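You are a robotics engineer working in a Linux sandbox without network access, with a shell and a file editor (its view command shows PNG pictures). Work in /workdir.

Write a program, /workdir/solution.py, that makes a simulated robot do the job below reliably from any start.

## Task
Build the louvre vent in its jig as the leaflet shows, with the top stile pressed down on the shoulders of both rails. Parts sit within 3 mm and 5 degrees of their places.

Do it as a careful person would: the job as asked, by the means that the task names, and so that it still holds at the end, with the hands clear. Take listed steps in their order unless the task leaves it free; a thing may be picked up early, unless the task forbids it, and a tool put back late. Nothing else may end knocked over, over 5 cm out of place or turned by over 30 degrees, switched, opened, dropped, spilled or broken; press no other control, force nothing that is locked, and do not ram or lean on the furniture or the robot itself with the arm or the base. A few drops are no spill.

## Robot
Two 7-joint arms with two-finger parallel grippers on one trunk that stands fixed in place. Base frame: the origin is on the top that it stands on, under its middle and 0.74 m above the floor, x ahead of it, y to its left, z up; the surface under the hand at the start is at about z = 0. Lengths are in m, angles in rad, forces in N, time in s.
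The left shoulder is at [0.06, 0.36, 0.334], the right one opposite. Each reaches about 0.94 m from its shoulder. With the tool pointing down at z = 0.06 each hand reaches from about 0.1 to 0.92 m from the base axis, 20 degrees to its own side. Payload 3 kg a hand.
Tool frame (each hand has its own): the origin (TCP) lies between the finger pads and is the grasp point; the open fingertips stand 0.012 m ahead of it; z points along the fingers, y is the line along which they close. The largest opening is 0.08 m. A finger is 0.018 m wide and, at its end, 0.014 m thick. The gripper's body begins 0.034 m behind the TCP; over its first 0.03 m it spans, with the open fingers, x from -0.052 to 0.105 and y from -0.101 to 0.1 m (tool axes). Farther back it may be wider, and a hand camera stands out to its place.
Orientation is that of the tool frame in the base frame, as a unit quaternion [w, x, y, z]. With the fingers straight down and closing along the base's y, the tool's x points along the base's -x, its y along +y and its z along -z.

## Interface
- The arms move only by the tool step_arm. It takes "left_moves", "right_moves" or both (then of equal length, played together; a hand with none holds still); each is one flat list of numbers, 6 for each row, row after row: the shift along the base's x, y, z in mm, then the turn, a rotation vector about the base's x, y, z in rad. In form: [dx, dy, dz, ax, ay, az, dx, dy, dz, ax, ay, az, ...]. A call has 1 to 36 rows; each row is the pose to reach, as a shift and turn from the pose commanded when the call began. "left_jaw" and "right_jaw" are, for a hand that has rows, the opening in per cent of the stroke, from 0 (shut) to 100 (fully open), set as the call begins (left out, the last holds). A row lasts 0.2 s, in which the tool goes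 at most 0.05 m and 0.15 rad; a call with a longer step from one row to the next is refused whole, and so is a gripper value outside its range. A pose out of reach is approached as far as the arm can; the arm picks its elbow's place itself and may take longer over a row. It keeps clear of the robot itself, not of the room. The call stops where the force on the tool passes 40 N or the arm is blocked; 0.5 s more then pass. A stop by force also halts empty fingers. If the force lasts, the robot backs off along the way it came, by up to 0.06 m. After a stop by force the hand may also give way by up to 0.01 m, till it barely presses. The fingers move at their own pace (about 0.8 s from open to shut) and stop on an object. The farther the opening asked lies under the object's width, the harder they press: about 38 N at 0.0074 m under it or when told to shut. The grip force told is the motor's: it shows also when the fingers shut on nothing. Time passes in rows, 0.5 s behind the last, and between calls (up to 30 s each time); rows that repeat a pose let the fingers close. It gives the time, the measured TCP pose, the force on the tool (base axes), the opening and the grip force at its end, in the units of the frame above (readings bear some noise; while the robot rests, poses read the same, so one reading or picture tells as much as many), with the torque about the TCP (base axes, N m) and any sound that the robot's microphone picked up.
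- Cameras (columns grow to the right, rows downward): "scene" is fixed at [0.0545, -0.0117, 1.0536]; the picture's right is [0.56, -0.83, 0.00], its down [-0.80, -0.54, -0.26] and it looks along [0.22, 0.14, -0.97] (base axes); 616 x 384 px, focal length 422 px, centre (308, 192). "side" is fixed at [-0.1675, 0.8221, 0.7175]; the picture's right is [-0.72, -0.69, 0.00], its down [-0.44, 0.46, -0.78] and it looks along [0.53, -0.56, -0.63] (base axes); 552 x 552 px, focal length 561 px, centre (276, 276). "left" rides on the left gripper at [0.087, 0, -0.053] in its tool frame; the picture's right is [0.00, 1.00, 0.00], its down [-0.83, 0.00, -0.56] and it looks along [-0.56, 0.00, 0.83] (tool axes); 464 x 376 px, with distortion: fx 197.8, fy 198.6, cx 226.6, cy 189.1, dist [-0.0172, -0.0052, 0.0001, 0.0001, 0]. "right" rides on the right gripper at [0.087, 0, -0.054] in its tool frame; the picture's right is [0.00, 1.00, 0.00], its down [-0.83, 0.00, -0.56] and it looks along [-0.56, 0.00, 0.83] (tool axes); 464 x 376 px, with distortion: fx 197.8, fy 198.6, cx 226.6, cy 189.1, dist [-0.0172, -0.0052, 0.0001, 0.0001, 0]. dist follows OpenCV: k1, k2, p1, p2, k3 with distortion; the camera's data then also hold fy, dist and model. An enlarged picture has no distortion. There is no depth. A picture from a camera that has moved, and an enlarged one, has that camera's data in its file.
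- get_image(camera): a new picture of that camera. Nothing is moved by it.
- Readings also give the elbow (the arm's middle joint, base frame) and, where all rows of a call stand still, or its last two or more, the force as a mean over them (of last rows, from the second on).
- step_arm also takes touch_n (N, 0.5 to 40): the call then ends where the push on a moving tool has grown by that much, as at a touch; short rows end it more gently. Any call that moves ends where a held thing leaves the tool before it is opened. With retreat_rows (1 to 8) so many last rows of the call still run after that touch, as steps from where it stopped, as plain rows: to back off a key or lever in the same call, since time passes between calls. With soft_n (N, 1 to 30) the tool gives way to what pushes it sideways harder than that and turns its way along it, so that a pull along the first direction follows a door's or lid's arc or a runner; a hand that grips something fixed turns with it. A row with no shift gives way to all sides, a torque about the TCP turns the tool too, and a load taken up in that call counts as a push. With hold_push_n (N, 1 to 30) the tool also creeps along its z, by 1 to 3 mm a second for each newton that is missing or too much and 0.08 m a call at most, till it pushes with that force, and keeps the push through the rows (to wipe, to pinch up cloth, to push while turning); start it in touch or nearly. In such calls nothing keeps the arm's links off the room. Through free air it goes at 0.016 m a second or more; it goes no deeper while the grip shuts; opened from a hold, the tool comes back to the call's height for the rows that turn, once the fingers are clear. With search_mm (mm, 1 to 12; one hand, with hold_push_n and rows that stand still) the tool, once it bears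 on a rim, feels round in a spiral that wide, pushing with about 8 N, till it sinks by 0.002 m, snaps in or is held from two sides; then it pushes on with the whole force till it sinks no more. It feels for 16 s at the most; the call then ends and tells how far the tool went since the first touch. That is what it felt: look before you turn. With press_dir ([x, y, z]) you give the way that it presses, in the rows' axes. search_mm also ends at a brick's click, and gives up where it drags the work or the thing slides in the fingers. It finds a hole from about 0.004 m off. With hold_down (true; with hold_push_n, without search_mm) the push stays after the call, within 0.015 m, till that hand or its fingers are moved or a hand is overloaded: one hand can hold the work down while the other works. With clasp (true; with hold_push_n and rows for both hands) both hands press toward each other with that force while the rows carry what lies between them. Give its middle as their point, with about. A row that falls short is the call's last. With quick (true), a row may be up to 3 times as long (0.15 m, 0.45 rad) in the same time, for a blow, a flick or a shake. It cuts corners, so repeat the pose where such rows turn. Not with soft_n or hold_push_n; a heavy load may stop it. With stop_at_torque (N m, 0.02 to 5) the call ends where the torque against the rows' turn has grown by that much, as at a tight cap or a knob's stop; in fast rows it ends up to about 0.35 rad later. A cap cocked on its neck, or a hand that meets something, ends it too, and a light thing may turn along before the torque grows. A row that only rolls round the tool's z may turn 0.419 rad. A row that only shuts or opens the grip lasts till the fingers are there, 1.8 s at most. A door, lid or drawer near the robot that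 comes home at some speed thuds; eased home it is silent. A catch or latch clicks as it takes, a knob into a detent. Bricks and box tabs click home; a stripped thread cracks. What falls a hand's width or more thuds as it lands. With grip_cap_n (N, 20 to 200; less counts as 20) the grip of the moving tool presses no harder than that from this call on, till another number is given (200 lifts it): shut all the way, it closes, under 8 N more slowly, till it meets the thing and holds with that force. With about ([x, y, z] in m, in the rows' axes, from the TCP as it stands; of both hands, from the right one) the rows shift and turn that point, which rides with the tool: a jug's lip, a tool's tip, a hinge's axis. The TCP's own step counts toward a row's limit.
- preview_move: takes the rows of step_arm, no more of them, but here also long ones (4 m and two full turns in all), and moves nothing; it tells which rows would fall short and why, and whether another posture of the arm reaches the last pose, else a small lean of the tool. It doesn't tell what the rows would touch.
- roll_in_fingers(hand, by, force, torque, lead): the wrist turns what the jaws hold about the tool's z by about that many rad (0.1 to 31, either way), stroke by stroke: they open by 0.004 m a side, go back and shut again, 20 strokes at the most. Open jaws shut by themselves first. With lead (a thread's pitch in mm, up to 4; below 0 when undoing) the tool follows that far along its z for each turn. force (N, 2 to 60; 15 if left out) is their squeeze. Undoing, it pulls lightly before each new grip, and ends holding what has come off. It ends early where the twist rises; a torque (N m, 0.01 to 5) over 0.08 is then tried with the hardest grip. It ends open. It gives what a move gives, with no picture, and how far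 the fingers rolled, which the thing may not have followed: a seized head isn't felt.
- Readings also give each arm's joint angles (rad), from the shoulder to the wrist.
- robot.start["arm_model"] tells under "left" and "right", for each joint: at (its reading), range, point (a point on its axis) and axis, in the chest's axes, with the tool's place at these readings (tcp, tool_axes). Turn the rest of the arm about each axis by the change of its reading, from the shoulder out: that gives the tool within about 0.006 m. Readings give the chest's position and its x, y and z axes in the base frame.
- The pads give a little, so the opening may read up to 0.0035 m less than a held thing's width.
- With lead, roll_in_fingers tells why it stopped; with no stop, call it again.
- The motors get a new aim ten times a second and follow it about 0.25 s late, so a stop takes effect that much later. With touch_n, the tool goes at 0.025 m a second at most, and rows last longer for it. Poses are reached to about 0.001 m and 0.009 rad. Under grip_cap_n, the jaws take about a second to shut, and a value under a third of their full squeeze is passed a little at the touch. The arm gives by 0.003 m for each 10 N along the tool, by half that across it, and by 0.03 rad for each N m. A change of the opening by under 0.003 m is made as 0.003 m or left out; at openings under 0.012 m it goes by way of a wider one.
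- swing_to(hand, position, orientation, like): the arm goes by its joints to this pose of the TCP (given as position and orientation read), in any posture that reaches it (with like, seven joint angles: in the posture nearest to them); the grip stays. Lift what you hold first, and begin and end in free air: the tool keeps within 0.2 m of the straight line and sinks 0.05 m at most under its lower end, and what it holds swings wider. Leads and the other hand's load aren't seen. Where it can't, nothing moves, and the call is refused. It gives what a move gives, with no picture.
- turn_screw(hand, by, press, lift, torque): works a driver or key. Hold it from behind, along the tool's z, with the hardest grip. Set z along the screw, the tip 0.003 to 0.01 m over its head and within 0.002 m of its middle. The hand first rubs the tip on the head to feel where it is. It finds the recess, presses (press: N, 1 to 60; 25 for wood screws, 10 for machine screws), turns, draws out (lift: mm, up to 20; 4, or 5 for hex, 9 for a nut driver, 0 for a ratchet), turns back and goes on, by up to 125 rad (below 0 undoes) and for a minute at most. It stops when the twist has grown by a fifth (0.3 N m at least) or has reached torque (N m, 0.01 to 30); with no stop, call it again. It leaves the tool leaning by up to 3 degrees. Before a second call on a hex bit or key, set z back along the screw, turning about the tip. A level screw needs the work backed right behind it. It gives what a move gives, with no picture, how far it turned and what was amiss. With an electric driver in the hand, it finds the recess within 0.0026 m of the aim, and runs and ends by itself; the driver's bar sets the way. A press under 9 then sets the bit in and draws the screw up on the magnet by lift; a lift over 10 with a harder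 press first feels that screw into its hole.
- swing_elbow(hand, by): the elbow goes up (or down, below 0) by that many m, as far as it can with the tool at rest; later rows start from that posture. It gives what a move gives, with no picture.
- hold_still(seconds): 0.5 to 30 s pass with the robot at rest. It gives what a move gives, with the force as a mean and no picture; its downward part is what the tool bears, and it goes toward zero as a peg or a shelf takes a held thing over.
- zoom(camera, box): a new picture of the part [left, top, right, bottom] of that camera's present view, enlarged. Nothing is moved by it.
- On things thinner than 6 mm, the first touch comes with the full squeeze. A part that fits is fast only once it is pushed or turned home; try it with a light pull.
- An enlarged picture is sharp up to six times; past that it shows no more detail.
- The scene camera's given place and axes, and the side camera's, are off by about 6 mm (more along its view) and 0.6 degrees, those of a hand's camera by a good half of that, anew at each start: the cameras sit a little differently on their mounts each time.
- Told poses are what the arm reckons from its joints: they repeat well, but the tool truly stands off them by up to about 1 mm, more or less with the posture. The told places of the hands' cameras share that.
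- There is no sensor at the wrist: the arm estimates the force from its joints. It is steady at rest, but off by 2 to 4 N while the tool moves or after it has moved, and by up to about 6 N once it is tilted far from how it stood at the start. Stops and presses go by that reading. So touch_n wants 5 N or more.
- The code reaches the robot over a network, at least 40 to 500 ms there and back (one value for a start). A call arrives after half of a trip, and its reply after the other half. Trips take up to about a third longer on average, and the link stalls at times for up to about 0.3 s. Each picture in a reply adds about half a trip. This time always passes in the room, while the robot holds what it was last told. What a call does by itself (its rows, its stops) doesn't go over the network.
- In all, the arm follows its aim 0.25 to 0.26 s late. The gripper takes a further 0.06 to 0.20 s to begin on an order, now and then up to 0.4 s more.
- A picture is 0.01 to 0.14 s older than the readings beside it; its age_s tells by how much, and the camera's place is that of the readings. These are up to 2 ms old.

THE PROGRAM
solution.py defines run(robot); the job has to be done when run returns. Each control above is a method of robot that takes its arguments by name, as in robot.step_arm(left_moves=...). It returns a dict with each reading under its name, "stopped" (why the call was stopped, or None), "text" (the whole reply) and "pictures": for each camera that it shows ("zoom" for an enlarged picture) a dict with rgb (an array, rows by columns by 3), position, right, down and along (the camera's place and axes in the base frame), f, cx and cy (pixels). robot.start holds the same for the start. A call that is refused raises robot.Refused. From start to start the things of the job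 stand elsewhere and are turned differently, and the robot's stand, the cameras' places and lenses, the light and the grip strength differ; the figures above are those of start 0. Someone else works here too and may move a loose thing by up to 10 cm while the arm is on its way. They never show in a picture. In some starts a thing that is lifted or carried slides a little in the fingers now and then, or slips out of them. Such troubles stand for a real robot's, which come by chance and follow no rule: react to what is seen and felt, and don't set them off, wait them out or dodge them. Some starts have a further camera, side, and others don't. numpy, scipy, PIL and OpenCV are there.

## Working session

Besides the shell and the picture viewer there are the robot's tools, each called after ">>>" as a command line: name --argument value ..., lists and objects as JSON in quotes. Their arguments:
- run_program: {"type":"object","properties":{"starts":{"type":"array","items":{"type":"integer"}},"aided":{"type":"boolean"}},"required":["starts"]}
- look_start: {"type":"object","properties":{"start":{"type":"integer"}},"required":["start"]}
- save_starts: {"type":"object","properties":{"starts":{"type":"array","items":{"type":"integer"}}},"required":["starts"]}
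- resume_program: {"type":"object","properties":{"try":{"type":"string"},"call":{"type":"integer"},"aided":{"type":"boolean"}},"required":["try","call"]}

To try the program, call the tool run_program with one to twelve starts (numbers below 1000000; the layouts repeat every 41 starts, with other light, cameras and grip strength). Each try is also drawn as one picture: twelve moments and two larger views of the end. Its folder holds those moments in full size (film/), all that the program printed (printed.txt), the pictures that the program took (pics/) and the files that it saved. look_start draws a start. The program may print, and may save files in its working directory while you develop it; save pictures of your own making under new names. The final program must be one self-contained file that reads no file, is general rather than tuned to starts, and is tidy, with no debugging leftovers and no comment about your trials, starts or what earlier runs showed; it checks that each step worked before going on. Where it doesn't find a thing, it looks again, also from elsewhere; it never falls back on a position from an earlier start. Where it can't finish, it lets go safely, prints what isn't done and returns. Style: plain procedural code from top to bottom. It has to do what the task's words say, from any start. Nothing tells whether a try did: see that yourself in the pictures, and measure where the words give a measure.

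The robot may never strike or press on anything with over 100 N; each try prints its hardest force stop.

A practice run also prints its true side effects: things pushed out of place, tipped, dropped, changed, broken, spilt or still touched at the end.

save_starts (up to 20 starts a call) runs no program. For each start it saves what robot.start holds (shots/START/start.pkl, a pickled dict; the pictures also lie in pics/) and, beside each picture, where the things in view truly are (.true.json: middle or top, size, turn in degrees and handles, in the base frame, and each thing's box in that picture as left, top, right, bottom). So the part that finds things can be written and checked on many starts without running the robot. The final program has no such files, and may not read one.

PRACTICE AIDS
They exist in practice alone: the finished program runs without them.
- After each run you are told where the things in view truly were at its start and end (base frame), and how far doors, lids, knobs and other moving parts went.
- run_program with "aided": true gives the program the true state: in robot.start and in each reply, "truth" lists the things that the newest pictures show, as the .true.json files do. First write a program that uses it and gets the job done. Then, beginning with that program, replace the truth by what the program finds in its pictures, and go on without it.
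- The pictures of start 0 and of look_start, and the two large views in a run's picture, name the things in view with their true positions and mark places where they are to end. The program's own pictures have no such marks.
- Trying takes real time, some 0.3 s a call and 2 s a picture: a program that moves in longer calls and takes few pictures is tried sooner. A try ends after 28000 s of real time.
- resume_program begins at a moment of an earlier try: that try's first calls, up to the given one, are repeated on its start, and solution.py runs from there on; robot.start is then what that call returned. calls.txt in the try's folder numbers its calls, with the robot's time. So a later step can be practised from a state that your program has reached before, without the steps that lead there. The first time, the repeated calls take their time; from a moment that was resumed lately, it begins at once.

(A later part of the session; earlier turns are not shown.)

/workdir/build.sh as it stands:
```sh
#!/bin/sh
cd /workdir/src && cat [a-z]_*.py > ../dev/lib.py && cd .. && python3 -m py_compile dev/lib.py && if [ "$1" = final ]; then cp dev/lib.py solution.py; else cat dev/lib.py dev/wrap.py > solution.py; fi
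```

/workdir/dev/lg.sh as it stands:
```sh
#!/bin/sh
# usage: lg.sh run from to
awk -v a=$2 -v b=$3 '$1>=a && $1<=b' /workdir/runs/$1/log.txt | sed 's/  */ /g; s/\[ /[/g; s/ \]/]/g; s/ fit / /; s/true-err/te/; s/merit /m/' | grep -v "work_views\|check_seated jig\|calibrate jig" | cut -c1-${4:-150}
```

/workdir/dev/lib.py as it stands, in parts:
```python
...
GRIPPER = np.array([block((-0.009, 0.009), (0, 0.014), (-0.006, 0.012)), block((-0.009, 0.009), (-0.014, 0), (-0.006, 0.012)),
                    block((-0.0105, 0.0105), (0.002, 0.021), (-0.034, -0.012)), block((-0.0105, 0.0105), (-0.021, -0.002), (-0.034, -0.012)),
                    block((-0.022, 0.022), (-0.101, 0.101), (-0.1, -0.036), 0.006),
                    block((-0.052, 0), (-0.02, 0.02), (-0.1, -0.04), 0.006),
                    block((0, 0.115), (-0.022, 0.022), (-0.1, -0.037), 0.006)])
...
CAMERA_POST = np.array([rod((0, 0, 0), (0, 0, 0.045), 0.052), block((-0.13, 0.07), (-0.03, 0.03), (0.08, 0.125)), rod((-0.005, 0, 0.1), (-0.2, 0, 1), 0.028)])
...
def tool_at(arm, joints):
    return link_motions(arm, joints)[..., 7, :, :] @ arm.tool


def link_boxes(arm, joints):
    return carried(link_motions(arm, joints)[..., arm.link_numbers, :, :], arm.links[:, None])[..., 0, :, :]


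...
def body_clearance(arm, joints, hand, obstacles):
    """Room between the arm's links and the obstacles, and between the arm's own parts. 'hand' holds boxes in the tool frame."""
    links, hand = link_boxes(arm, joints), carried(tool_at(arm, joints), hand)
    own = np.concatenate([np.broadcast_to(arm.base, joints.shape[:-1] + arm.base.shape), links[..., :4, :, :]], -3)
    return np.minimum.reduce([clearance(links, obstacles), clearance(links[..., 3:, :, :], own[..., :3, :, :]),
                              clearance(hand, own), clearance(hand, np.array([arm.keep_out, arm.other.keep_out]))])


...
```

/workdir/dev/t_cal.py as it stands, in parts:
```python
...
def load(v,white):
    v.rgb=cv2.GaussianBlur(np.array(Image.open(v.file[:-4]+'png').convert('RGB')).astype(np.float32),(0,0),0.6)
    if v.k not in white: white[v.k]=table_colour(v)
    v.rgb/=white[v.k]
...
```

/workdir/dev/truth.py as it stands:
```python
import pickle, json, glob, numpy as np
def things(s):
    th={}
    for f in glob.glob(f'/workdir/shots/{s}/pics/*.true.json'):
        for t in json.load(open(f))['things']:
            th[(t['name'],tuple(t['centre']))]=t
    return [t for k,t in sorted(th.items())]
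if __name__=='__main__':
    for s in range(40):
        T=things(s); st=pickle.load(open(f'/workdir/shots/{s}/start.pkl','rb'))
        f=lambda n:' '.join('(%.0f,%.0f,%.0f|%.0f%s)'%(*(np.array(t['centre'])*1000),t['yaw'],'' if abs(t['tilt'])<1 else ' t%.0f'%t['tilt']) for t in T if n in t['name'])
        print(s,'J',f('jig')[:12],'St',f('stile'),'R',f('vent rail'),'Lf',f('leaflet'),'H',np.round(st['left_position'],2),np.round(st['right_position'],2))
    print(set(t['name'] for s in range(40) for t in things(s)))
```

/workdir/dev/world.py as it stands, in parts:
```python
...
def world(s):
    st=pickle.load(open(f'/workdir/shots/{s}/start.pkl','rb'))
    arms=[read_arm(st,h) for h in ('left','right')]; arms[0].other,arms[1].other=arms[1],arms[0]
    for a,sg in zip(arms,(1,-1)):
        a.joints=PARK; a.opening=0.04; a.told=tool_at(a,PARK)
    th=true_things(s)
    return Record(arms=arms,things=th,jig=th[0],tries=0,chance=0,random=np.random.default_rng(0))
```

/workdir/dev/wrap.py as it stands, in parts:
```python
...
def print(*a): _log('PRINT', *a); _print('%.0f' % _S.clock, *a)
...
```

>>> run_program --starts '[47,70,79,44,52,78,51,58,46,74,80,82]' --aided true

```text
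start 47: the program crashed; ended at 11 s after 7 calls; force stops 0; side effects: none; picture: runs/030_start47/film.png
truly, at the start (base frame, m): slotted stile middle [0.422, 0.153, 0.012], turned -95.0 degrees; slotted stile middle [0.502, 0.122, 0.012], turned -94.0 degrees; vent rail middle [0.284, 0.374, 0.017], turned -101.0 degrees; vent rail middle [0.438, 0.595, 0.017], turned -87.0 degrees; louvre slat middle [0.368, -0.096, 0.085], turned 0.0 degrees; louvre slat middle [0.368, -0.148, 0.085], turned 0.0 degrees; louvre slat middle [0.368, -0.204, 0.085], turned 0.0 degrees; louvre slat middle [0.452, -0.1, 0.085], turned 0.0 degrees; louvre slat middle [0.452, -0.148, 0.085], turned 0.0 degrees; louvre slat middle [0.452, -0.2, 0.085], turned 0.0 degrees; leaflet middle [0.655, 0.108, 0.133], turned -94.0 degrees
truly, at the end (base frame, m): slotted stile middle [0.422, 0.153, 0.012], turned -95.0 degrees; slotted stile middle [0.502, 0.122, 0.012], turned -94.0 degrees; vent rail middle [0.284, 0.374, 0.017], turned -101.0 degrees; vent rail middle [0.438, 0.595, 0.017], turned -87.0 degrees; louvre slat middle [0.368, -0.096, 0.085], turned 0.0 degrees; louvre slat middle [0.368, -0.148, 0.085], turned 0.0 degrees; louvre slat middle [0.368, -0.204, 0.085], turned 0.0 degrees; louvre slat middle [0.452, -0.1, 0.085], turned 0.0 degrees; louvre slat middle [0.452, -0.148, 0.085], turned 0.0 degrees; louvre slat middle [0.452, -0.2, 0.085], turned 0.0 degrees
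Traceback (most recent call last):
  File "solution.py", line 1637, in run
    leaf = [x for x in t if 'leaflet' in x['name']][0]
           ~~~~~~~~~~~~~~~~~~~~~~~~~~~~~~~~~~~~~~~~^^^
IndexError: list index out of range

start 70: the program crashed; ended at 11 s after 7 calls; force stops 0; side effects: none; picture: runs/030_start70/film.png
truly, at the start (base frame, m): slotted stile middle [0.43, 0.038, 0.012], turned -101.0 degrees; slotted stile middle [0.518, 0.033, 0.012], turned -91.0 degrees; vent rail middle [0.29, 0.277, 0.019], turned 114.0 degrees; vent rail middle [0.296, 0.457, 0.017], turned 29.0 degrees; louvre slat middle [0.368, -0.146, 0.085], turned 0.0 degrees; louvre slat middle [0.368, -0.198, 0.085], turned 0.0 degrees; louvre slat middle [0.368, -0.254, 0.085], turned 0.0 degrees; louvre slat middle [0.452, -0.15, 0.085], turned 0.0 degrees; louvre slat middle [0.452, -0.198, 0.085], turned 0.0 degrees; louvre slat middle [0.452, -0.25, 0.085], turned 0.0 degrees; leaflet middle [0.659, 0.146, 0.133], turned -89.0 degrees
truly, at the end (base frame, m): slotted stile middle [0.43, 0.038, 0.012], turned -101.0 degrees; slotted stile middle [0.518, 0.033, 0.012], turned -91.0 degrees; vent rail middle [0.29, 0.277, 0.019], turned 114.0 degrees; vent rail middle [0.296, 0.457, 0.017], turned 29.0 degrees; louvre slat middle [0.368, -0.146, 0.085], turned 0.0 degrees; louvre slat middle [0.368, -0.198, 0.085], turned 0.0 degrees; louvre slat middle [0.368, -0.254, 0.085], turned 0.0 degrees; louvre slat middle [0.452, -0.15, 0.085], turned 0.0 degrees; louvre slat middle [0.452, -0.198, 0.085], turned 0.0 degrees; louvre slat middle [0.452, -0.25, 0.085], turned 0.0 degrees
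Traceback (most recent call last):
  File "solution.py", line 1637, in run
    leaf = [x for x in t if 'leaflet' in x['name']][0]
           ~~~~~~~~~~~~~~~~~~~~~~~~~~~~~~~~~~~~~~~~^^^
IndexError: list index out of range

start 79: the program crashed; ended at 11 s after 7 calls; force stops 0; side effects: none; picture: runs/030_start79/film.png
truly, at the start (base frame, m): slotted stile middle [0.338, 0.131, 0.012], turned -87.0 degrees; slotted stile middle [0.407, 0.172, 0.012], turned -85.0 degrees; vent rail middle [0.424, 0.376, 0.017], turned 23.0 degrees; vent rail middle [0.19, 0.446, 0.018], turned 2.0 degrees; louvre slat middle [0.268, -0.096, 0.085], turned 0.0 degrees; louvre slat middle [0.268, -0.148, 0.085], turned 0.0 degrees; louvre slat middle [0.268, -0.204, 0.085], turned 0.0 degrees; louvre slat middle [0.352, -0.1, 0.085], turned 0.0 degrees; louvre slat middle [0.352, -0.148, 0.085], turned 0.0 degrees; louvre slat middle [0.352, -0.2, 0.085], turned 0.0 degrees; leaflet middle [0.584, 0.15, 0.133], turned -90.0 degrees
truly, at the end (base frame, m): slotted stile middle [0.338, 0.131, 0.012], turned -87.0 degrees; slotted stile middle [0.407, 0.172, 0.012], turned -85.0 degrees; vent rail middle [0.424, 0.376, 0.017], turned 23.0 degrees; vent rail middle [0.19, 0.446, 0.018], turned 2.0 degrees; louvre slat middle [0.268, -0.096, 0.085], turned 0.0 degrees; louvre slat middle [0.268, -0.148, 0.085], turned 0.0 degrees; louvre slat middle [0.268, -0.204, 0.085], turned 0.0 degrees; louvre slat middle [0.352, -0.1, 0.085], turned 0.0 degrees; louvre slat middle [0.352, -0.148, 0.085], turned 0.0 degrees; louvre slat middle [0.352, -0.2, 0.085], turned 0.0 degrees
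Traceback (most recent call last):
  File "solution.py", line 1637, in run
    leaf = [x for x in t if 'leaflet' in x['name']][0]
           ~~~~~~~~~~~~~~~~~~~~~~~~~~~~~~~~~~~~~~~~^^^
IndexError: list index out of range

start 44: the program crashed; ended at 11 s after 7 calls; force stops 0; side effects: none; picture: runs/030_start44/film.png
truly, at the start (base frame, m): slotted stile middle [0.423, -0.041, 0.012], turned -94.0 degrees; slotted stile middle [0.501, -0.054, 0.012], turned -85.0 degrees; vent rail middle [0.499, 0.277, 0.017], turned -174.0 degrees; vent rail middle [0.228, 0.263, 0.017], turned -173.0 degrees; louvre slat middle [0.368, -0.246, 0.085], turned 0.0 degrees; louvre slat middle [0.368, -0.298, 0.085], turned 0.0 degrees; louvre slat middle [0.368, -0.354, 0.085], turned 0.0 degrees; louvre slat middle [0.452, -0.25, 0.085], turned 0.0 degrees; louvre slat middle [0.452, -0.298, 0.085], turned 0.0 degrees; louvre slat middle [0.452, -0.35, 0.085], turned 0.0 degrees; leaflet middle [0.663, 0.0, 0.133], turned -93.0 degrees
truly, at the end (base frame, m): slotted stile middle [0.423, -0.041, 0.012], turned -94.0 degrees; slotted stile middle [0.501, -0.054, 0.012], turned -85.0 degrees; vent rail middle [0.499, 0.277, 0.017], turned -174.0 degrees; vent rail middle [0.228, 0.263, 0.017], turned -173.0 degrees; louvre slat middle [0.368, -0.246, 0.085], turned 0.0 degrees; louvre slat middle [0.368, -0.298, 0.085], turned 0.0 degrees; louvre slat middle [0.368, -0.354, 0.085], turned 0.0 degrees; louvre slat middle [0.452, -0.25, 0.085], turned 0.0 degrees; louvre slat middle [0.452, -0.298, 0.085], turned 0.0 degrees; louvre slat middle [0.452, -0.35, 0.085], turned 0.0 degrees
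Traceback (most recent call last):
  File "solution.py", line 1637, in run
    leaf = [x for x in t if 'leaflet' in x['name']][0]
           ~~~~~~~~~~~~~~~~~~~~~~~~~~~~~~~~~~~~~~~~^^^
IndexError: list index out of range

start 52: the program crashed; ended at 12 s after 7 calls; force stops 0; side effects: none; picture: runs/030_start52/film.png
truly, at the start (base frame, m): slotted stile middle [0.341, 0.024, 0.012], turned -95.0 degrees; slotted stile middle [0.405, -0.005, 0.012], turned -89.0 degrees; vent rail middle [0.427, 0.347, 0.017], turned 32.0 degrees; vent rail middle [0.349, 0.179, 0.018], turned 66.0 degrees; louvre slat middle [0.268, -0.246, 0.085], turned 0.0 degrees; louvre slat middle [0.268, -0.298, 0.085], turned 0.0 degrees; louvre slat middle [0.268, -0.354, 0.085], turned 0.0 degrees; louvre slat middle [0.352, -0.25, 0.085], turned 0.0 degrees; louvre slat middle [0.352, -0.298, 0.085], turned 0.0 degrees; louvre slat middle [0.352, -0.35, 0.085], turned 0.0 degrees; leaflet middle [0.547, -0.012, 0.133], turned -87.0 degrees
truly, at the end (base frame, m): slotted stile middle [0.341, 0.024, 0.012], turned -95.0 degrees; slotted stile middle [0.405, -0.005, 0.012], turned -89.0 degrees; vent rail middle [0.427, 0.347, 0.017], turned 32.0 degrees; vent rail middle [0.349, 0.179, 0.018], turned 66.0 degrees; louvre slat middle [0.268, -0.246, 0.085], turned 0.0 degrees; louvre slat middle [0.268, -0.298, 0.085], turned 0.0 degrees; louvre slat middle [0.268, -0.354, 0.085], turned 0.0 degrees; louvre slat middle [0.352, -0.25, 0.085], turned 0.0 degrees; louvre slat middle [0.352, -0.298, 0.085], turned 0.0 degrees; louvre slat middle [0.352, -0.35, 0.085], turned 0.0 degrees
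Traceback (most recent call last):
  File "solution.py", line 1637, in run
    leaf = [x for x in t if 'leaflet' in x['name']][0]
           ~~~~~~~~~~~~~~~~~~~~~~~~~~~~~~~~~~~~~~~~^^^
IndexError: list index out of range

start 78: the program crashed; ended at 11 s after 7 calls; force stops 0; side effects: none; picture: runs/030_start78/film.png
truly, at the start (base frame, m): slotted stile middle [0.43, 0.078, 0.012], turned -83.0 degrees; slotted stile middle [0.515, 0.039, 0.012], turned -93.0 degrees; vent rail middle [0.266, 0.302, 0.017], turned 154.0 degrees; vent rail middle [0.516, 0.273, 0.017], turned -58.0 degrees; louvre slat middle [0.368, -0.146, 0.085], turned 0.0 degrees; louvre slat middle [0.368, -0.198, 0.085], turned 0.0 degrees; louvre slat middle [0.368, -0.254, 0.085], turned 0.0 degrees; louvre slat middle [0.452, -0.15, 0.085], turned 0.0 degrees; louvre slat middle [0.452, -0.198, 0.085], turned 0.0 degrees; louvre slat middle [0.452, -0.25, 0.085], turned 0.0 degrees; leaflet middle [0.684, 0.1, 0.133], turned -90.0 degrees
truly, at the end (base frame, m): slotted stile middle [0.43, 0.078, 0.012], turned -83.0 degrees; slotted stile middle [0.515, 0.039, 0.012], turned -93.0 degrees; vent rail middle [0.266, 0.302, 0.017], turned 154.0 degrees; vent rail middle [0.516, 0.273, 0.017], turned -58.0 degrees; louvre slat middle [0.368, -0.146, 0.085], turned 0.0 degrees; louvre slat middle [0.368, -0.198, 0.085], turned 0.0 degrees; louvre slat middle [0.368, -0.254, 0.085], turned 0.0 degrees; louvre slat middle [0.452, -0.15, 0.085], turned 0.0 degrees; louvre slat middle [0.452, -0.198, 0.085], turned 0.0 degrees; louvre slat middle [0.452, -0.25, 0.085], turned 0.0 degrees
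Traceback (most recent call last):
  File "solution.py", line 1637, in run
    leaf = [x for x in t if 'leaflet' in x['name']][0]
           ~~~~~~~~~~~~~~~~~~~~~~~~~~~~~~~~~~~~~~~~^^^
IndexError: list index out of range

start 51: the program crashed; ended at 11 s after 7 calls; force stops 0; side effects: none; picture: runs/030_start51/film.png
truly, at the start (base frame, m): slotted stile middle [0.403, 0.026, 0.012], turned -88.0 degrees; slotted stile middle [0.491, 0.095, 0.012], turned -96.0 degrees; vent rail middle [0.356, 0.373, 0.021], turned -81.0 degrees; vent rail middle [0.276, 0.266, 0.017], turned 127.0 degrees; louvre slat middle [0.368, -0.246, 0.085], turned 0.0 degrees; louvre slat middle [0.368, -0.298, 0.085], turned 0.0 degrees; louvre slat middle [0.368, -0.354, 0.085], turned 0.0 degrees; louvre slat middle [0.452, -0.25, 0.085], turned 0.0 degrees; louvre slat middle [0.452, -0.298, 0.085], turned 0.0 degrees; louvre slat middle [0.452, -0.35, 0.085], turned 0.0 degrees; leaflet middle [0.643, 0.009, 0.133], turned -91.0 degrees
truly, at the end (base frame, m): slotted stile middle [0.403, 0.026, 0.012], turned -88.0 degrees; slotted stile middle [0.491, 0.095, 0.012], turned -96.0 degrees; vent rail middle [0.356, 0.373, 0.021], turned -81.0 degrees; vent rail middle [0.276, 0.266, 0.017], turned 127.0 degrees; louvre slat middle [0.368, -0.246, 0.085], turned 0.0 degrees; louvre slat middle [0.368, -0.298, 0.085], turned 0.0 degrees; louvre slat middle [0.368, -0.354, 0.085], turned 0.0 degrees; louvre slat middle [0.452, -0.25, 0.085], turned 0.0 degrees; louvre slat middle [0.452, -0.298, 0.085], turned 0.0 degrees; louvre slat middle [0.452, -0.35, 0.085], turned 0.0 degrees
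Traceback (most recent call last):
  File "solution.py", line 1637, in run
    leaf = [x for x in t if 'leaflet' in x['name']][0]
           ~~~~~~~~~~~~~~~~~~~~~~~~~~~~~~~~~~~~~~~~^^^
IndexError: list index out of range

start 58: the program crashed; ended at 11 s after 7 calls; force stops 0; side effects: none; picture: runs/030_start58/film.png
truly, at the start (base frame, m): slotted stile middle [0.407, 0.201, 0.012], turned -83.0 degrees; slotted stile middle [0.506, 0.212, 0.012], turned -83.0 degrees; vent rail middle [0.28, 0.558, 0.018], turned 85.0 degrees; vent rail middle [0.169, 0.078, 0.017], turned 142.0 degrees; louvre slat middle [0.368, -0.096, 0.085], turned 0.0 degrees; louvre slat middle [0.368, -0.148, 0.085], turned 0.0 degrees; louvre slat middle [0.368, -0.204, 0.085], turned 0.0 degrees; louvre slat middle [0.452, -0.1, 0.085], turned 0.0 degrees; louvre slat middle [0.452, -0.148, 0.085], turned 0.0 degrees; louvre slat middle [0.452, -0.2, 0.085], turned 0.0 degrees; leaflet middle [0.678, 0.139, 0.133], turned -91.0 degrees
truly, at the end (base frame, m): slotted stile middle [0.407, 0.201, 0.012], turned -83.0 degrees; slotted stile middle [0.506, 0.212, 0.012], turned -83.0 degrees; vent rail middle [0.28, 0.558, 0.018], turned 85.0 degrees; vent rail middle [0.169, 0.078, 0.017], turned 142.0 degrees; louvre slat middle [0.368, -0.096, 0.085], turned 0.0 degrees; louvre slat middle [0.368, -0.148, 0.085], turned 0.0 degrees; louvre slat middle [0.368, -0.204, 0.085], turned 0.0 degrees; louvre slat middle [0.452, -0.1, 0.085], turned 0.0 degrees; louvre slat middle [0.452, -0.148, 0.085], turned 0.0 degrees; louvre slat middle [0.452, -0.2, 0.085], turned 0.0 degrees
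Traceback (most recent call last):
  File "solution.py", line 1637, in run
    leaf = [x for x in t if 'leaflet' in x['name']][0]
           ~~~~~~~~~~~~~~~~~~~~~~~~~~~~~~~~~~~~~~~~^^^
IndexError: list index out of range

start 46: the program crashed; ended at 11 s after 7 calls; force stops 0; side effects: none; picture: runs/030_start46/film.png
truly, at the start (base frame, m): slotted stile middle [0.413, -0.023, 0.012], turned -87.0 degrees; slotted stile middle [0.511, -0.084, 0.012], turned -90.0 degrees; vent rail middle [0.234, 0.327, 0.017], turned 169.0 degrees; vent rail middle [0.363, 0.19, 0.019], turned -102.0 degrees; louvre slat middle [0.368, -0.246, 0.085], turned 0.0 degrees; louvre slat middle [0.368, -0.298, 0.085], turned 0.0 degrees; louvre slat middle [0.368, -0.354, 0.085], turned 0.0 degrees; louvre slat middle [0.452, -0.25, 0.085], turned 0.0 degrees; louvre slat middle [0.452, -0.298, 0.085], turned 0.0 degrees; louvre slat middle [0.452, -0.35, 0.085], turned 0.0 degrees; leaflet middle [0.652, 0.002, 0.133], turned -91.0 degrees
truly, at the end (base frame, m): slotted stile middle [0.413, -0.023, 0.012], turned -87.0 degrees; slotted stile middle [0.511, -0.084, 0.012], turned -90.0 degrees; vent rail middle [0.234, 0.327, 0.017], turned 169.0 degrees; vent rail middle [0.363, 0.19, 0.019], turned -102.0 degrees; louvre slat middle [0.368, -0.246, 0.085], turned 0.0 degrees; louvre slat middle [0.368, -0.298, 0.085], turned 0.0 degrees; louvre slat middle [0.368, -0.354, 0.085], turned 0.0 degrees; louvre slat middle [0.452, -0.25, 0.085], turned 0.0 degrees; louvre slat middle [0.452, -0.298, 0.085], turned 0.0 degrees; louvre slat middle [0.452, -0.35, 0.085], turned 0.0 degrees
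Traceback (most recent call last):
  File "solution.py", line 1637, in run
    leaf = [x for x in t if 'leaflet' in x['name']][0]
           ~~~~~~~~~~~~~~~~~~~~~~~~~~~~~~~~~~~~~~~~^^^
IndexError: list index out of range

start 74: the program crashed; ended at 12 s after 7 calls; force stops 0; side effects: none; picture: runs/030_start74/film.png
truly, at the start (base frame, m): slotted stile middle [0.415, 0.045, 0.012], turned -83.0 degrees; slotted stile middle [0.508, 0.139, 0.012], turned -95.0 degrees; vent rail middle [0.602, 0.4, 0.017], turned -16.0 degrees; vent rail middle [0.349, 0.343, 0.017], turned 15.0 degrees; louvre slat middle [0.368, -0.146, 0.085], turned 0.0 degrees; louvre slat middle [0.368, -0.198, 0.085], turned 0.0 degrees; louvre slat middle [0.368, -0.254, 0.085], turned 0.0 degrees; louvre slat middle [0.452, -0.15, 0.085], turned 0.0 degrees; louvre slat middle [0.452, -0.198, 0.085], turned 0.0 degrees; louvre slat middle [0.452, -0.25, 0.085], turned 0.0 degrees; leaflet middle [0.676, 0.036, 0.133], turned -87.0 degrees
truly, at the end (base frame, m): slotted stile middle [0.415, 0.045, 0.012], turned -83.0 degrees; slotted stile middle [0.508, 0.139, 0.012], turned -95.0 degrees; vent rail middle [0.602, 0.4, 0.017], turned -16.0 degrees; vent rail middle [0.349, 0.343, 0.017], turned 15.0 degrees; louvre slat middle [0.368, -0.146, 0.085], turned 0.0 degrees; louvre slat middle [0.368, -0.198, 0.085], turned 0.0 degrees; louvre slat middle [0.368, -0.254, 0.085], turned 0.0 degrees; louvre slat middle [0.452, -0.15, 0.085], turned 0.0 degrees; louvre slat middle [0.452, -0.198, 0.085], turned 0.0 degrees; louvre slat middle [0.452, -0.25, 0.085], turned 0.0 degrees
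Traceback (most recent call last):
  File "solution.py", line 1637, in run
    leaf = [x for x in t if 'leaflet' in x['name']][0]
           ~~~~~~~~~~~~~~~~~~~~~~~~~~~~~~~~~~~~~~~~^^^
IndexError: list index out of range

start 80: the program crashed; ended at 14 s after 7 calls; force stops 0; side effects: none; picture: runs/030_start80/film.png
truly, at the start (base frame, m): slotted stile middle [0.364, 0.003, 0.012], turned -84.0 degrees; slotted stile middle [0.438, -0.042, 0.012], turned -86.0 degrees; vent rail middle [0.56, 0.259, 0.017], turned 111.0 degrees; vent rail middle [0.307, 0.231, 0.017], turned -150.0 degrees; louvre slat middle [0.318, -0.246, 0.085], turned 0.0 degrees; louvre slat middle [0.318, -0.298, 0.085], turned 0.0 degrees; louvre slat middle [0.318, -0.354, 0.085], turned 0.0 degrees; louvre slat middle [0.402, -0.25, 0.085], turned 0.0 degrees; louvre slat middle [0.402, -0.298, 0.085], turned 0.0 degrees; louvre slat middle [0.402, -0.35, 0.085], turned 0.0 degrees; leaflet middle [0.61, -0.022, 0.133], turned -93.0 degrees
truly, at the end (base frame, m): slotted stile middle [0.364, 0.003, 0.012], turned -84.0 degrees; slotted stile middle [0.438, -0.042, 0.012], turned -86.0 degrees; vent rail middle [0.56, 0.259, 0.017], turned 111.0 degrees; vent rail middle [0.307, 0.231, 0.017], turned -150.0 degrees; louvre slat middle [0.318, -0.246, 0.085], turned 0.0 degrees; louvre slat middle [0.318, -0.298, 0.085], turned 0.0 degrees; louvre slat middle [0.318, -0.354, 0.085], turned 0.0 degrees; louvre slat middle [0.402, -0.25, 0.085], turned 0.0 degrees; louvre slat middle [0.402, -0.298, 0.085], turned 0.0 degrees; louvre slat middle [0.402, -0.35, 0.085], turned 0.0 degrees
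Traceback (most recent call last):
  File "solution.py", line 1637, in run
    leaf = [x for x in t if 'leaflet' in x['name']][0]
           ~~~~~~~~~~~~~~~~~~~~~~~~~~~~~~~~~~~~~~~~^^^
IndexError: list index out of range

start 82: the program crashed; ended at 9 s after 5 calls; force stops 0; side effects: none; picture: runs/030_start82/film.png
truly, at the start (base frame, m): slotted stile middle [0.434, 0.126, 0.012], turned -99.0 degrees; slotted stile middle [0.51, 0.138, 0.012], turned -88.0 degrees; vent rail middle [0.287, 0.608, 0.017], turned -73.0 degrees; vent rail middle [0.278, 0.421, 0.017], turned -173.0 degrees; louvre slat middle [0.368, -0.096, 0.085], turned 0.0 degrees; louvre slat middle [0.368, -0.148, 0.085], turned 0.0 degrees; louvre slat middle [0.368, -0.204, 0.085], turned 0.0 degrees; louvre slat middle [0.452, -0.1, 0.085], turned 0.0 degrees; louvre slat middle [0.452, -0.148, 0.085], turned 0.0 degrees; louvre slat middle [0.452, -0.2, 0.085], turned 0.0 degrees; leaflet middle [0.661, 0.119, 0.133], turned -93.0 degrees
truly, at the end (base frame, m): slotted stile middle [0.434, 0.126, 0.012], turned -99.0 degrees; slotted stile middle [0.51, 0.138, 0.012], turned -88.0 degrees; vent rail middle [0.287, 0.608, 0.017], turned -73.0 degrees; vent rail middle [0.278, 0.421, 0.017], turned -173.0 degrees; louvre slat middle [0.368, -0.096, 0.085], turned 0.0 degrees; louvre slat middle [0.368, -0.148, 0.085], turned 0.0 degrees; louvre slat middle [0.368, -0.204, 0.085], turned 0.0 degrees; louvre slat middle [0.452, -0.1, 0.085], turned 0.0 degrees; louvre slat middle [0.452, -0.148, 0.085], turned 0.0 degrees; louvre slat middle [0.452, -0.2, 0.085], turned 0.0 degrees
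Traceback (most recent call last):
  File "solution.py", line 1637, in run
    leaf = [x for x in t if 'leaflet' in x['name']][0]
           ~~~~~~~~~~~~~~~~~~~~~~~~~~~~~~~~~~~~~~~~^^^
IndexError: list index out of range
```

```bash
cd /workdir; ./build.sh; python3 - <<'E'
import cv2,glob,numpy as np
ims=[]
for f in sorted(glob.glob('runs/030_*/panel.png')):
    im=cv2.imread(f); cv2.putText(im,f[14:16],(2,195),0,0.6,(0,0,255)); ims.append(im)
while len(ims)%4: ims.append(ims[0]*0)
cv2.imwrite('view/sheet2.png',np.vstack([np.hstack(ims[i:i+4]) for i in range(0,len(ims),4)]))
E
```

```text
Traceback (most recent call last):
  File "<stdin>", line 6, in <module>
ValueError: need at least one array to concatenate
```

View /workdir/view/sheet2.png

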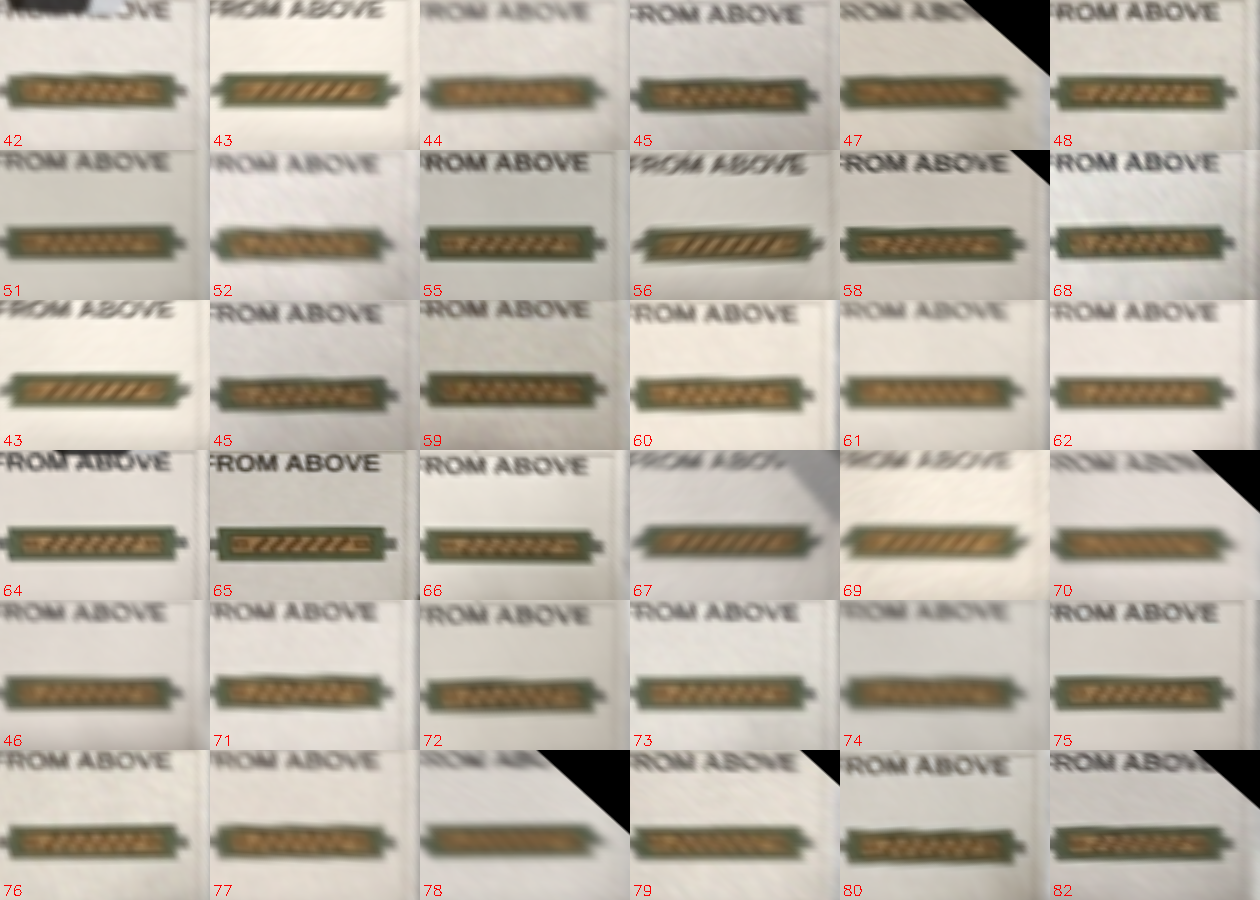

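```bash
cd /workdir; sed -e "s/t = r\['truth'\]/t = robot.start['truth']/" runs/030_start47/solution.py > solution.py; grep -n "start\['truth'\]" solution.py
```

```text
1636:    r = robot.get_image(camera='scene'); t = robot.start['truth']; t = t['things'] if isinstance(t, dict) else t
```

>>> run_program --starts '[47,70,79,44]' --aided true

```text
start 47: the program ran to its end; ended at 11 s after 8 calls; force stops 0; side effects: none; picture: runs/031_start47/film.png
truly, at the start (base frame, m): slotted stile middle [0.422, 0.153, 0.012], turned -95.0 degrees; slotted stile middle [0.502, 0.122, 0.012], turned -94.0 degrees; vent rail middle [0.284, 0.374, 0.017], turned -101.0 degrees; vent rail middle [0.438, 0.595, 0.017], turned -87.0 degrees; louvre slat middle [0.368, -0.096, 0.085], turned 0.0 degrees; louvre slat middle [0.368, -0.148, 0.085], turned 0.0 degrees; louvre slat middle [0.368, -0.204, 0.085], turned 0.0 degrees; louvre slat middle [0.452, -0.1, 0.085], turned 0.0 degrees; louvre slat middle [0.452, -0.148, 0.085], turned 0.0 degrees; louvre slat middle [0.452, -0.2, 0.085], turned 0.0 degrees; leaflet middle [0.655, 0.108, 0.133], turned -94.0 degrees
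truly, at the end (base frame, m): slotted stile middle [0.422, 0.153, 0.012], turned -95.0 degrees; slotted stile middle [0.502, 0.122, 0.012], turned -94.0 degrees; vent rail middle [0.284, 0.374, 0.017], turned -101.0 degrees; vent rail middle [0.438, 0.595, 0.017], turned -87.0 degrees; louvre slat middle [0.368, -0.096, 0.085], turned 0.0 degrees; louvre slat middle [0.368, -0.148, 0.085], turned 0.0 degrees; louvre slat middle [0.368, -0.204, 0.085], turned 0.0 degrees; louvre slat middle [0.452, -0.1, 0.085], turned 0.0 degrees; louvre slat middle [0.452, -0.148, 0.085], turned 0.0 degrees; louvre slat middle [0.452, -0.2, 0.085], turned 0.0 degrees

start 70: the program ran to its end; ended at 11 s after 8 calls; force stops 0; side effects: none; picture: runs/031_start70/film.png
truly, at the start (base frame, m): slotted stile middle [0.43, 0.038, 0.012], turned -101.0 degrees; slotted stile middle [0.518, 0.033, 0.012], turned -91.0 degrees; vent rail middle [0.29, 0.277, 0.019], turned 114.0 degrees; vent rail middle [0.296, 0.457, 0.017], turned 29.0 degrees; louvre slat middle [0.368, -0.146, 0.085], turned 0.0 degrees; louvre slat middle [0.368, -0.198, 0.085], turned 0.0 degrees; louvre slat middle [0.368, -0.254, 0.085], turned 0.0 degrees; louvre slat middle [0.452, -0.15, 0.085], turned 0.0 degrees; louvre slat middle [0.452, -0.198, 0.085], turned 0.0 degrees; louvre slat middle [0.452, -0.25, 0.085], turned 0.0 degrees; leaflet middle [0.659, 0.146, 0.133], turned -89.0 degrees
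truly, at the end (base frame, m): slotted stile middle [0.43, 0.038, 0.012], turned -101.0 degrees; slotted stile middle [0.518, 0.033, 0.012], turned -91.0 degrees; vent rail middle [0.29, 0.277, 0.019], turned 114.0 degrees; vent rail middle [0.296, 0.457, 0.017], turned 29.0 degrees; louvre slat middle [0.368, -0.146, 0.085], turned 0.0 degrees; louvre slat middle [0.368, -0.198, 0.085], turned 0.0 degrees; louvre slat middle [0.368, -0.254, 0.085], turned 0.0 degrees; louvre slat middle [0.452, -0.15, 0.085], turned 0.0 degrees; louvre slat middle [0.452, -0.198, 0.085], turned 0.0 degrees; louvre slat middle [0.452, -0.25, 0.085], turned 0.0 degrees

start 79: the program ran to its end; ended at 11 s after 8 calls; force stops 0; side effects: none; picture: runs/031_start79/film.png
truly, at the start (base frame, m): slotted stile middle [0.338, 0.131, 0.012], turned -87.0 degrees; slotted stile middle [0.407, 0.172, 0.012], turned -85.0 degrees; vent rail middle [0.424, 0.376, 0.017], turned 23.0 degrees; vent rail middle [0.19, 0.446, 0.018], turned 2.0 degrees; louvre slat middle [0.268, -0.096, 0.085], turned 0.0 degrees; louvre slat middle [0.268, -0.148, 0.085], turned 0.0 degrees; louvre slat middle [0.268, -0.204, 0.085], turned 0.0 degrees; louvre slat middle [0.352, -0.1, 0.085], turned 0.0 degrees; louvre slat middle [0.352, -0.148, 0.085], turned 0.0 degrees; louvre slat middle [0.352, -0.2, 0.085], turned 0.0 degrees; leaflet middle [0.584, 0.15, 0.133], turned -90.0 degrees
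truly, at the end (base frame, m): slotted stile middle [0.338, 0.131, 0.012], turned -87.0 degrees; slotted stile middle [0.407, 0.172, 0.012], turned -85.0 degrees; vent rail middle [0.424, 0.376, 0.017], turned 23.0 degrees; vent rail middle [0.19, 0.446, 0.018], turned 2.0 degrees; louvre slat middle [0.268, -0.096, 0.085], turned 0.0 degrees; louvre slat middle [0.268, -0.148, 0.085], turned 0.0 degrees; louvre slat middle [0.268, -0.204, 0.085], turned 0.0 degrees; louvre slat middle [0.352, -0.1, 0.085], turned 0.0 degrees; louvre slat middle [0.352, -0.148, 0.085], turned 0.0 degrees; louvre slat middle [0.352, -0.2, 0.085], turned 0.0 degrees

start 44: the program ran to its end; ended at 11 s after 8 calls; force stops 0; side effects: none; picture: runs/031_start44/film.png
truly, at the start (base frame, m): slotted stile middle [0.423, -0.041, 0.012], turned -94.0 degrees; slotted stile middle [0.501, -0.054, 0.012], turned -85.0 degrees; vent rail middle [0.499, 0.277, 0.017], turned -174.0 degrees; vent rail middle [0.228, 0.263, 0.017], turned -173.0 degrees; louvre slat middle [0.368, -0.246, 0.085], turned 0.0 degrees; louvre slat middle [0.368, -0.298, 0.085], turned 0.0 degrees; louvre slat middle [0.368, -0.354, 0.085], turned 0.0 degrees; louvre slat middle [0.452, -0.25, 0.085], turned 0.0 degrees; louvre slat middle [0.452, -0.298, 0.085], turned 0.0 degrees; louvre slat middle [0.452, -0.35, 0.085], turned 0.0 degrees; leaflet middle [0.663, 0.0, 0.133], turned -93.0 degrees
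truly, at the end (base frame, m): slotted stile middle [0.423, -0.041, 0.012], turned -94.0 degrees; slotted stile middle [0.501, -0.054, 0.012], turned -85.0 degrees; vent rail middle [0.499, 0.277, 0.017], turned -174.0 degrees; vent rail middle [0.228, 0.263, 0.017], turned -173.0 degrees; louvre slat middle [0.368, -0.246, 0.085], turned 0.0 degrees; louvre slat middle [0.368, -0.298, 0.085], turned 0.0 degrees; louvre slat middle [0.368, -0.354, 0.085], turned 0.0 degrees; louvre slat middle [0.452, -0.25, 0.085], turned 0.0 degrees; louvre slat middle [0.452, -0.298, 0.085], turned 0.0 degrees; louvre slat middle [0.452, -0.35, 0.085], turned 0.0 degrees
```

```bash
cd /workdir; ./build.sh; python3 - <<'E'
import cv2,glob,numpy as np
ims=[]
for f in sorted(glob.glob('runs/031_*/panel.png')):
    im=cv2.imread(f); cv2.putText(im,f[14:16],(2,195),0,0.6,(0,0,255)); ims.append(im)
cv2.imwrite('view/sheet3.png',np.hstack(ims))
E
```

```text
(no output)
```

View /workdir/view/sheet3.png

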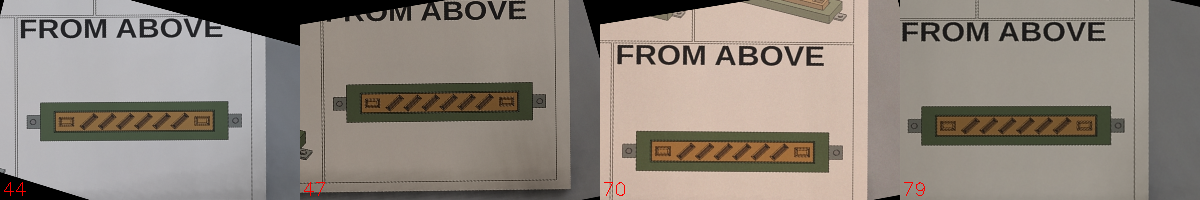

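```bash
cd /workdir; dev/lg.sh 029_start79 585 640 170; echo; dev/lg.sh 029_start75 470 530 170; echo;  dev/lg.sh 029_start71 495 545 170; echo; dev/lg.sh 029_start73 605 640 170; grep -c wiggle runs/029_*/log.txt | tr '\n' ' '; grep -h "SWING" runs/029_*/log.txt | awk '{gsub(/[][,]/,""); m=0; for(i=5;i<=11;i++){v=$i<0?-$i:$i; if(v>m)m=v}; if(m>0.3)print}'
```

```text
 590.1 measure stile f062 out 0.98 sides 0.98 m303 [405.9 171.6 12.] up [-0. 0. 1.] te [-1.1 -0.4 -0.]
 590.1 pick right stile at [405.9 171.6 12.] grip [30. 0. 14.] z[0. 0. -1.] y[0. 1. 0.] cost 3.2
 598.0 look_again stile f063 out 0.97 sides 0.97 n 97 m134 d [0.3 0.3 0.1] [-0.1 0. 0.1] te [-0.8 -0.1 0.1]
 602.4 feel right F 8.0 short 10.0 at [404.3 202.3 35.9] force [0.4 0. 1.9] load 
 605.8 PRINT the right hand did not get hold of the stile
 618.9 SWING left off [-0.05, -0.0, 0.05, -0.0, -0.0, 0.01, 0.0]
 624.5 found (2 s) stile [437. 214. 12.] missing []
 624.5 study stile
 632.8 measure stile f064 out 0.97 sides 0.97 m317 [437. 214.6 11.8] up [-0. -0. 1.] te [0. 0.6 -0.2]
 632.8 drag right stile [-50.8 -21. 0.] cost 4.5

 470.9 measure_load rail f051 out 0.97 sides 0.97 n 202 m153 d [0.8 0.6 0.2] [0.1 -0.1 -0.] te [0.7 -0.4 -0.2]
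 474.3 measure_load rail f052 out 0.96 sides 0.96 n 183 m139 d [-0.1 0.5 -0.2] [0. -0.2 0.] te [0.1 0.2 -0.6]
 480.5 feel left F 18 short 9.3 at [340.5 110.6 162.2] force [0.9 0.9 0.] load [335.5 111.2 90.9]
 484.8 check_seated rail f053 out 0.98 sides 0.98 n 300 m211 d [-0.2 0.2 -0.5] [-0.1 -0.3 0.4] te [0.1 0.4 -0.6]
 484.8 study rail
 490.5 measure rail f054 out 0.98 sides 0.98 m244 [534.3 409.5 16.6] up [0. 1. 0.] te [0.3 0.5 -0.4]
 490.5 pick left rail at [534.3 409.5 16.6] grip [0. 1. 40.] z[0. -1. 0.] y[-1. 0. 0.] cost 6.2
 497.6 look_again rail f055 out 0.87 sides 0.87 n 133 m86 d [-0.1 -14.6 0.3] [-0.2 0.2 0.7] te [0.2 9.8 -0.]
 497.6 PRINT the rail has shifted
 497.6 study rail
 502.4 measure rail f056 out 0.03 sides 0.03 m-45 [535.9 392.8 18.6] up [1. -0.1 -0.] te [2.9 73.8 1.6]
 502.4 PRINT the rail is not where it was
 509.2 SWING left off [-0.05, -0.02, 0.05, 0.0, -0.01, -0.01, 0.01]
 512.4 found (1 s) rail [535. 319. 16.] missing []
 512.4 study rail
 529.9 measure rail f057 out 0.98 sides 0.98 m284 [533.9 317.7 17.8] up [-0. 1. 0.] te [0.9 -1.3 0.8]
 529.9 pick left rail at [533.9 317.7 17.8] grip [0. 11. 40.] z[0. -1. 0.] y[-1. 0. 0.] cost 8.0
 529.9 SWING right off [-0.05, 0.0, 0.04, 0.0, 0.01, -0.01, -0.0]

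 496.7 measure rail f054 out 0.97 sides 0.97 m303 [252.4 414.2 16.4] up [0. 1. 0.] te [-0.6 1.2 -0.6]
 496.7 pick left rail at [252.4 414.2 16.4] grip [0. 5. 73.8] z[0. -0.7 -0.7] y[1. 0. 0.] cost 8.1
 496.7 SWING right off [-0.11, 0.0, 0.1, 0.0, 0.02, -0.0, -0.02]
 503.0 SWING right off [-0.14, 0.12, 0.01, 0.01, 0.1, -0.06, -0.12]
 512.9 look_again rail f055 out 0.31 sides 0.31 n 103 m12 d [-7. 8. 0.3] [0. -0.1 -0.2] te [-22.6 -66.8 -0.4]
 512.9 PRINT the rail is not where it was
 524.0 SWING left off [0.07, 0.0, -0.07, 0.0, -0.01, 0.0, 0.01]
 527.9 found (1 s) rail [268. 495. 18.] missing []
 527.9 study rail
 535.7 measure rail f056 out 0.95 sides 0.95 m300 [267.8 494.8 17.4] up [-0. 1. -0.] te [-0.2 0.8 0.4]
 535.7 pick left rail at [267.8 494.8 17.4] grip [0. 3.8 -40.] z[0. -0.7 0.7] y[-1. 0. 0.] cost 9.4
 541.5 look_again rail f057 out 0.95 sides 0.95 n 94 m78 d [0.4 0.3 -0.4] [0. -0. 0.1] te [0.2 1. 0.]

 606.6 SWING right off [-0.04, -0.0, 0.06, -0.0, -0.04, 0.01, 0.03]
 610.6 look_again rail f056 out 0.97 sides 0.97 n 106 m73 d [0.6 0.1 0.1] [-0. -0. 0.1] te [1. -0.2 0.2]
 617.3 closed right gap 36.0 of 36.0
 620.5 measure_load rail f057 out 0.98 sides 0.98 n 160 m109 d [-0.1 -0.1 0.4] [-0. 0. 0.] te [0.3 0.4 0.7]
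 620.5 hand_over right rail grip [0. 0. 69.] z[0. 0. -1.] y[0. -1. 0.] cost 6.5
 625.1 PRINT it found no way there; nothing moved
 625.1 hand_over right rail grip [0. 0. 70.9] z[-0.3 0. -1.] y[0. 1. 0.] cost 7.3
 638.4 measure_load rail f058 out 0.79 sides 0.79 n 402 m210 d [-0.9 0. -1.8] [-0. -0.1 0.1] te [-0.6 -0.6 -0.7]
runs/029_start46/log.txt:0 runs/029_start71/log.txt:1 runs/029_start72/log.txt:0 runs/029_start73/log.txt:0 runs/029_start74/log.txt:1 runs/029_start75/log.txt:0 runs/029_start76/log.txt:0 runs/029_start77/log.txt:0 runs/029_start78/log.txt:0 runs/029_start79/log.txt:0 runs/029_start80/log.txt:1 runs/029_start82/log.txt:0  557.5   SWING left off -0.47 0.31 0.06 0.0 0.38 -0.02 -0.36
 251.9   SWING right off -0.37 -0.59 0.01 0.74 0.03 -0.13 -0.99
  12.9   SWING left off -0.31 0.21 0.04 0.02 0.3 -0.09 -0.23
 462.7   SWING right off -0.36 0.22 0.06 0.01 0.22 -0.06 -0.28
 255.7   SWING right off -0.31 0.0 0.31 0.0 -0.01 -0.0 0.01
```

```bash
cd /workdir/dev; OMP_NUM_THREADS=1 python3 - <<'E'
from world import *
np.set_printoptions(precision=2,suppress=True,linewidth=200)
job=world(18)
import glob
for f in glob.glob('/workdir/runs/029*/refused.pkl'):
  for r in pickle.load(open(f,'rb')):
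    arm=job.arms[r['arm']=='right']
    print(f,r['arm'],r['t'],r['q0'],r['like'],r['other'],r['text'][:50]); w=tool_at(arm,np.linspace(r['q0'],r['like'],6)); print(w[:,:3,3])
    print(body_clearance(arm,np.linspace(r['q0'],r['like'],6),GRIPPER,np.r_[CAMERA_POST,link_boxes(arm.other,r['other'])]))
E
cd ..; awk 'length>150' dev/lib.py | wc -l;  awk 'length>130' dev/lib.py | wc -l; awk 'length>120' dev/lib.py | wc -l; python3 -m pyflakes dev/lib.py 2>&1 | head; which black ruff yapf autopep8; grep -h " feel " runs/029_*/log.txt | grep -v "F 18\|F 32" | sed 's/  */ /g' | cut -c1-140
```

```text
/workdir/runs/029_start73/refused.pkl right 625.1 [ 1.21  0.65  0.04  1.49 -0.34  1.   -1.49] [0.57 1.03 0.71 1.42 1.09 0.18 1.5 ] [ 0.82 -1.18 -0.87  2.11 -0.42  1.97 -1.42] it found no way there; nothing moved
[[0.33 0.3  0.2 ]
 [0.31 0.34 0.17]
 [0.31 0.37 0.16]
 [0.34 0.38 0.15]
 [0.39 0.38 0.15]
 [0.44 0.36 0.14]]
[0.03 0.03 0.03 0.03 0.03 0.03]
8
52
95
python3.13: No module named pyflakes
 658.4 feel right F 6 short 6.0 at [511. -83.9 36. ] force [-0.3 0.9 1.4] load 
 666.9 feel right F 20 short 2.9 at [473.3 7.1 103.2] force [-0.1 1.4 0.1] load 
 168.8 feel right F 15 short 8.4 at [285.1 50.6 38.5] force [-0.4 -2.6 0. ] load [284.5 50.7 23.4]
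 644.1 feel right F 6 short 6.5 at [470.8 68.5 36.3] force [-3.1 -1.6 2.8] load 
 649.9 feel right F 20 short 2.9 at [431.8 68.4 103.5] force [ 0.3 -0.2 0.8] load 
 620.2 feel right F 6 short 6.4 at [355.9 -39.1 36.4] force [-0.3 -2.3 0.8] load 
 625.4 feel right F 20 short 2.7 at [335.7 -18. 103.7] force [ 0.5 -0.5 -1. ] load 
 385.3 feel right F 12 short 8.7 at [336.8 145.9 201.4] force [-0.9 -0.4 -0.8] load 
 803.7 feel left F 6 short 6.1 at [510.3 126.3 36.1] force [ 1. -0.9 1. ] load 
 810.0 feel left F 20 short 2.8 at [472.9 87.9 103.3] force [0.3 0.9 1. ] load 
 908.2 feel right F 20 short 16.3 at [334.9 210.5 201.1] force [-0.4 0.4 -0.8] load 
 163.8 feel right F 15 short 8.2 at [335.1 100.2 38. ] force [0. 2.5 0.6] load [334.9 100.1 23.2]
 240.8 feel right F 12 short 9.8 at [334.9 146.3 201.7] force [-0.6 1.1 -1.1] load 
 655.5 feel left F 6 short 6.3 at [490.5 7.8 36.4] force [ 0. -0.6 2.5] load 
 660.8 feel left F 20 short 2.4 at [470.7 8.5 104.1] force [ 2.2 -3. 0.1] load 
 266.9 feel right F 12 short 8.0 at [335.5 145.4 202.5] force [-1.1 -0.4 -3. ] load 
 701.3 feel left F 6 short 6.3 at [514.2 -34.3 36.1] force [-1. 0.4 3. ] load 
 713.3 feel left F 15 short 2.5 at [484.5 -34.7 219.3] force [0.7 1.9 0.2] load 
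 276.6 feel right F 12 short 8.9 at [335.1 145.1 201.5] force [ 1. -0.1 0.4] load 
 651.8 feel left F 6 short 6.7 at [514.6 39. 36.6] force [-0.8 1.5 1.1] load 
 657.2 feel left F 20 short 2.8 at [495.3 60.1 103.4] force [ 1. -0.4 -0.3] load 
 748.5 feel right F 20 short 16.0 at [334.9 211.5 201.4] force [ 1.7 0.4 -1.2] load 
 240.2 feel right F 12 short 8.3 at [233.3 192.3 201.4] force [ 0.2 0.1 -0.1] load 
 483.9 feel right F 12 short 8.8 at [239.7 260.9 203.5] force [ 0.3 0.1 -0.2] load 
 602.4 feel right F 8.0 short 10.0 at [404.3 202.3 35.9] force [0.4 0. 1.9] load 
 670.5 feel right F 6 short 5.9 at [436.5 214.2 35.6] force [ 0. -0.4 0.5] load 
 676.8 feel right F 20 short 3.1 at [385.7 193.3 102.6] force [-1.5 0.2 0.5] load 
 764.3 feel right F 20 short 14.8 at [234.1 259.4 201.9] force [-1.2 -0.2 -0.7] load 
 236.8 feel right F 15 short 8.9 at [286.1 62.2 38.3] force [-1.2 0.1 0.6] load [285.6 0.4 24.2]
 213.9 feel right F 12 short 9.1 at [335.8 226.8 203.2] force [ 0.8 -0.2 -0.3] load 
 252.4 feel right F 12 short 9.4 at [336.4 197.2 201.4] force [1.6 0.2 0. ] load 
 685.8 feel right F 6 short 6.7 at [510.9 137.8 36.4] force [-0.7 0.1 1. ] load 
 693.7 feel right F 20 short 4.2 at [473.4 229.5 102.2] force [ 1.4 0.9 -0.7] load 
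 799.9 feel right F 20 short 15.4 at [334.7 261.9 201.9] force [3.3 0.1 0.2] load which: no black in (/usr/local/sbin:/usr/local/bin:/usr/sbin:/usr/bin:/sbin:/bin)
which: no ruff in (/usr/local/sbin:/usr/local/bin:/usr/sbin:/usr/bin:/sbin:/bin)
which: no yapf in (/usr/local/sbin:/usr/local/bin:/usr/sbin:/usr/bin:/sbin:/bin)
which: no autopep8 in (/usr/local/sbin:/usr/local/bin:/usr/sbin:/usr/bin:/sbin:/bin)
```

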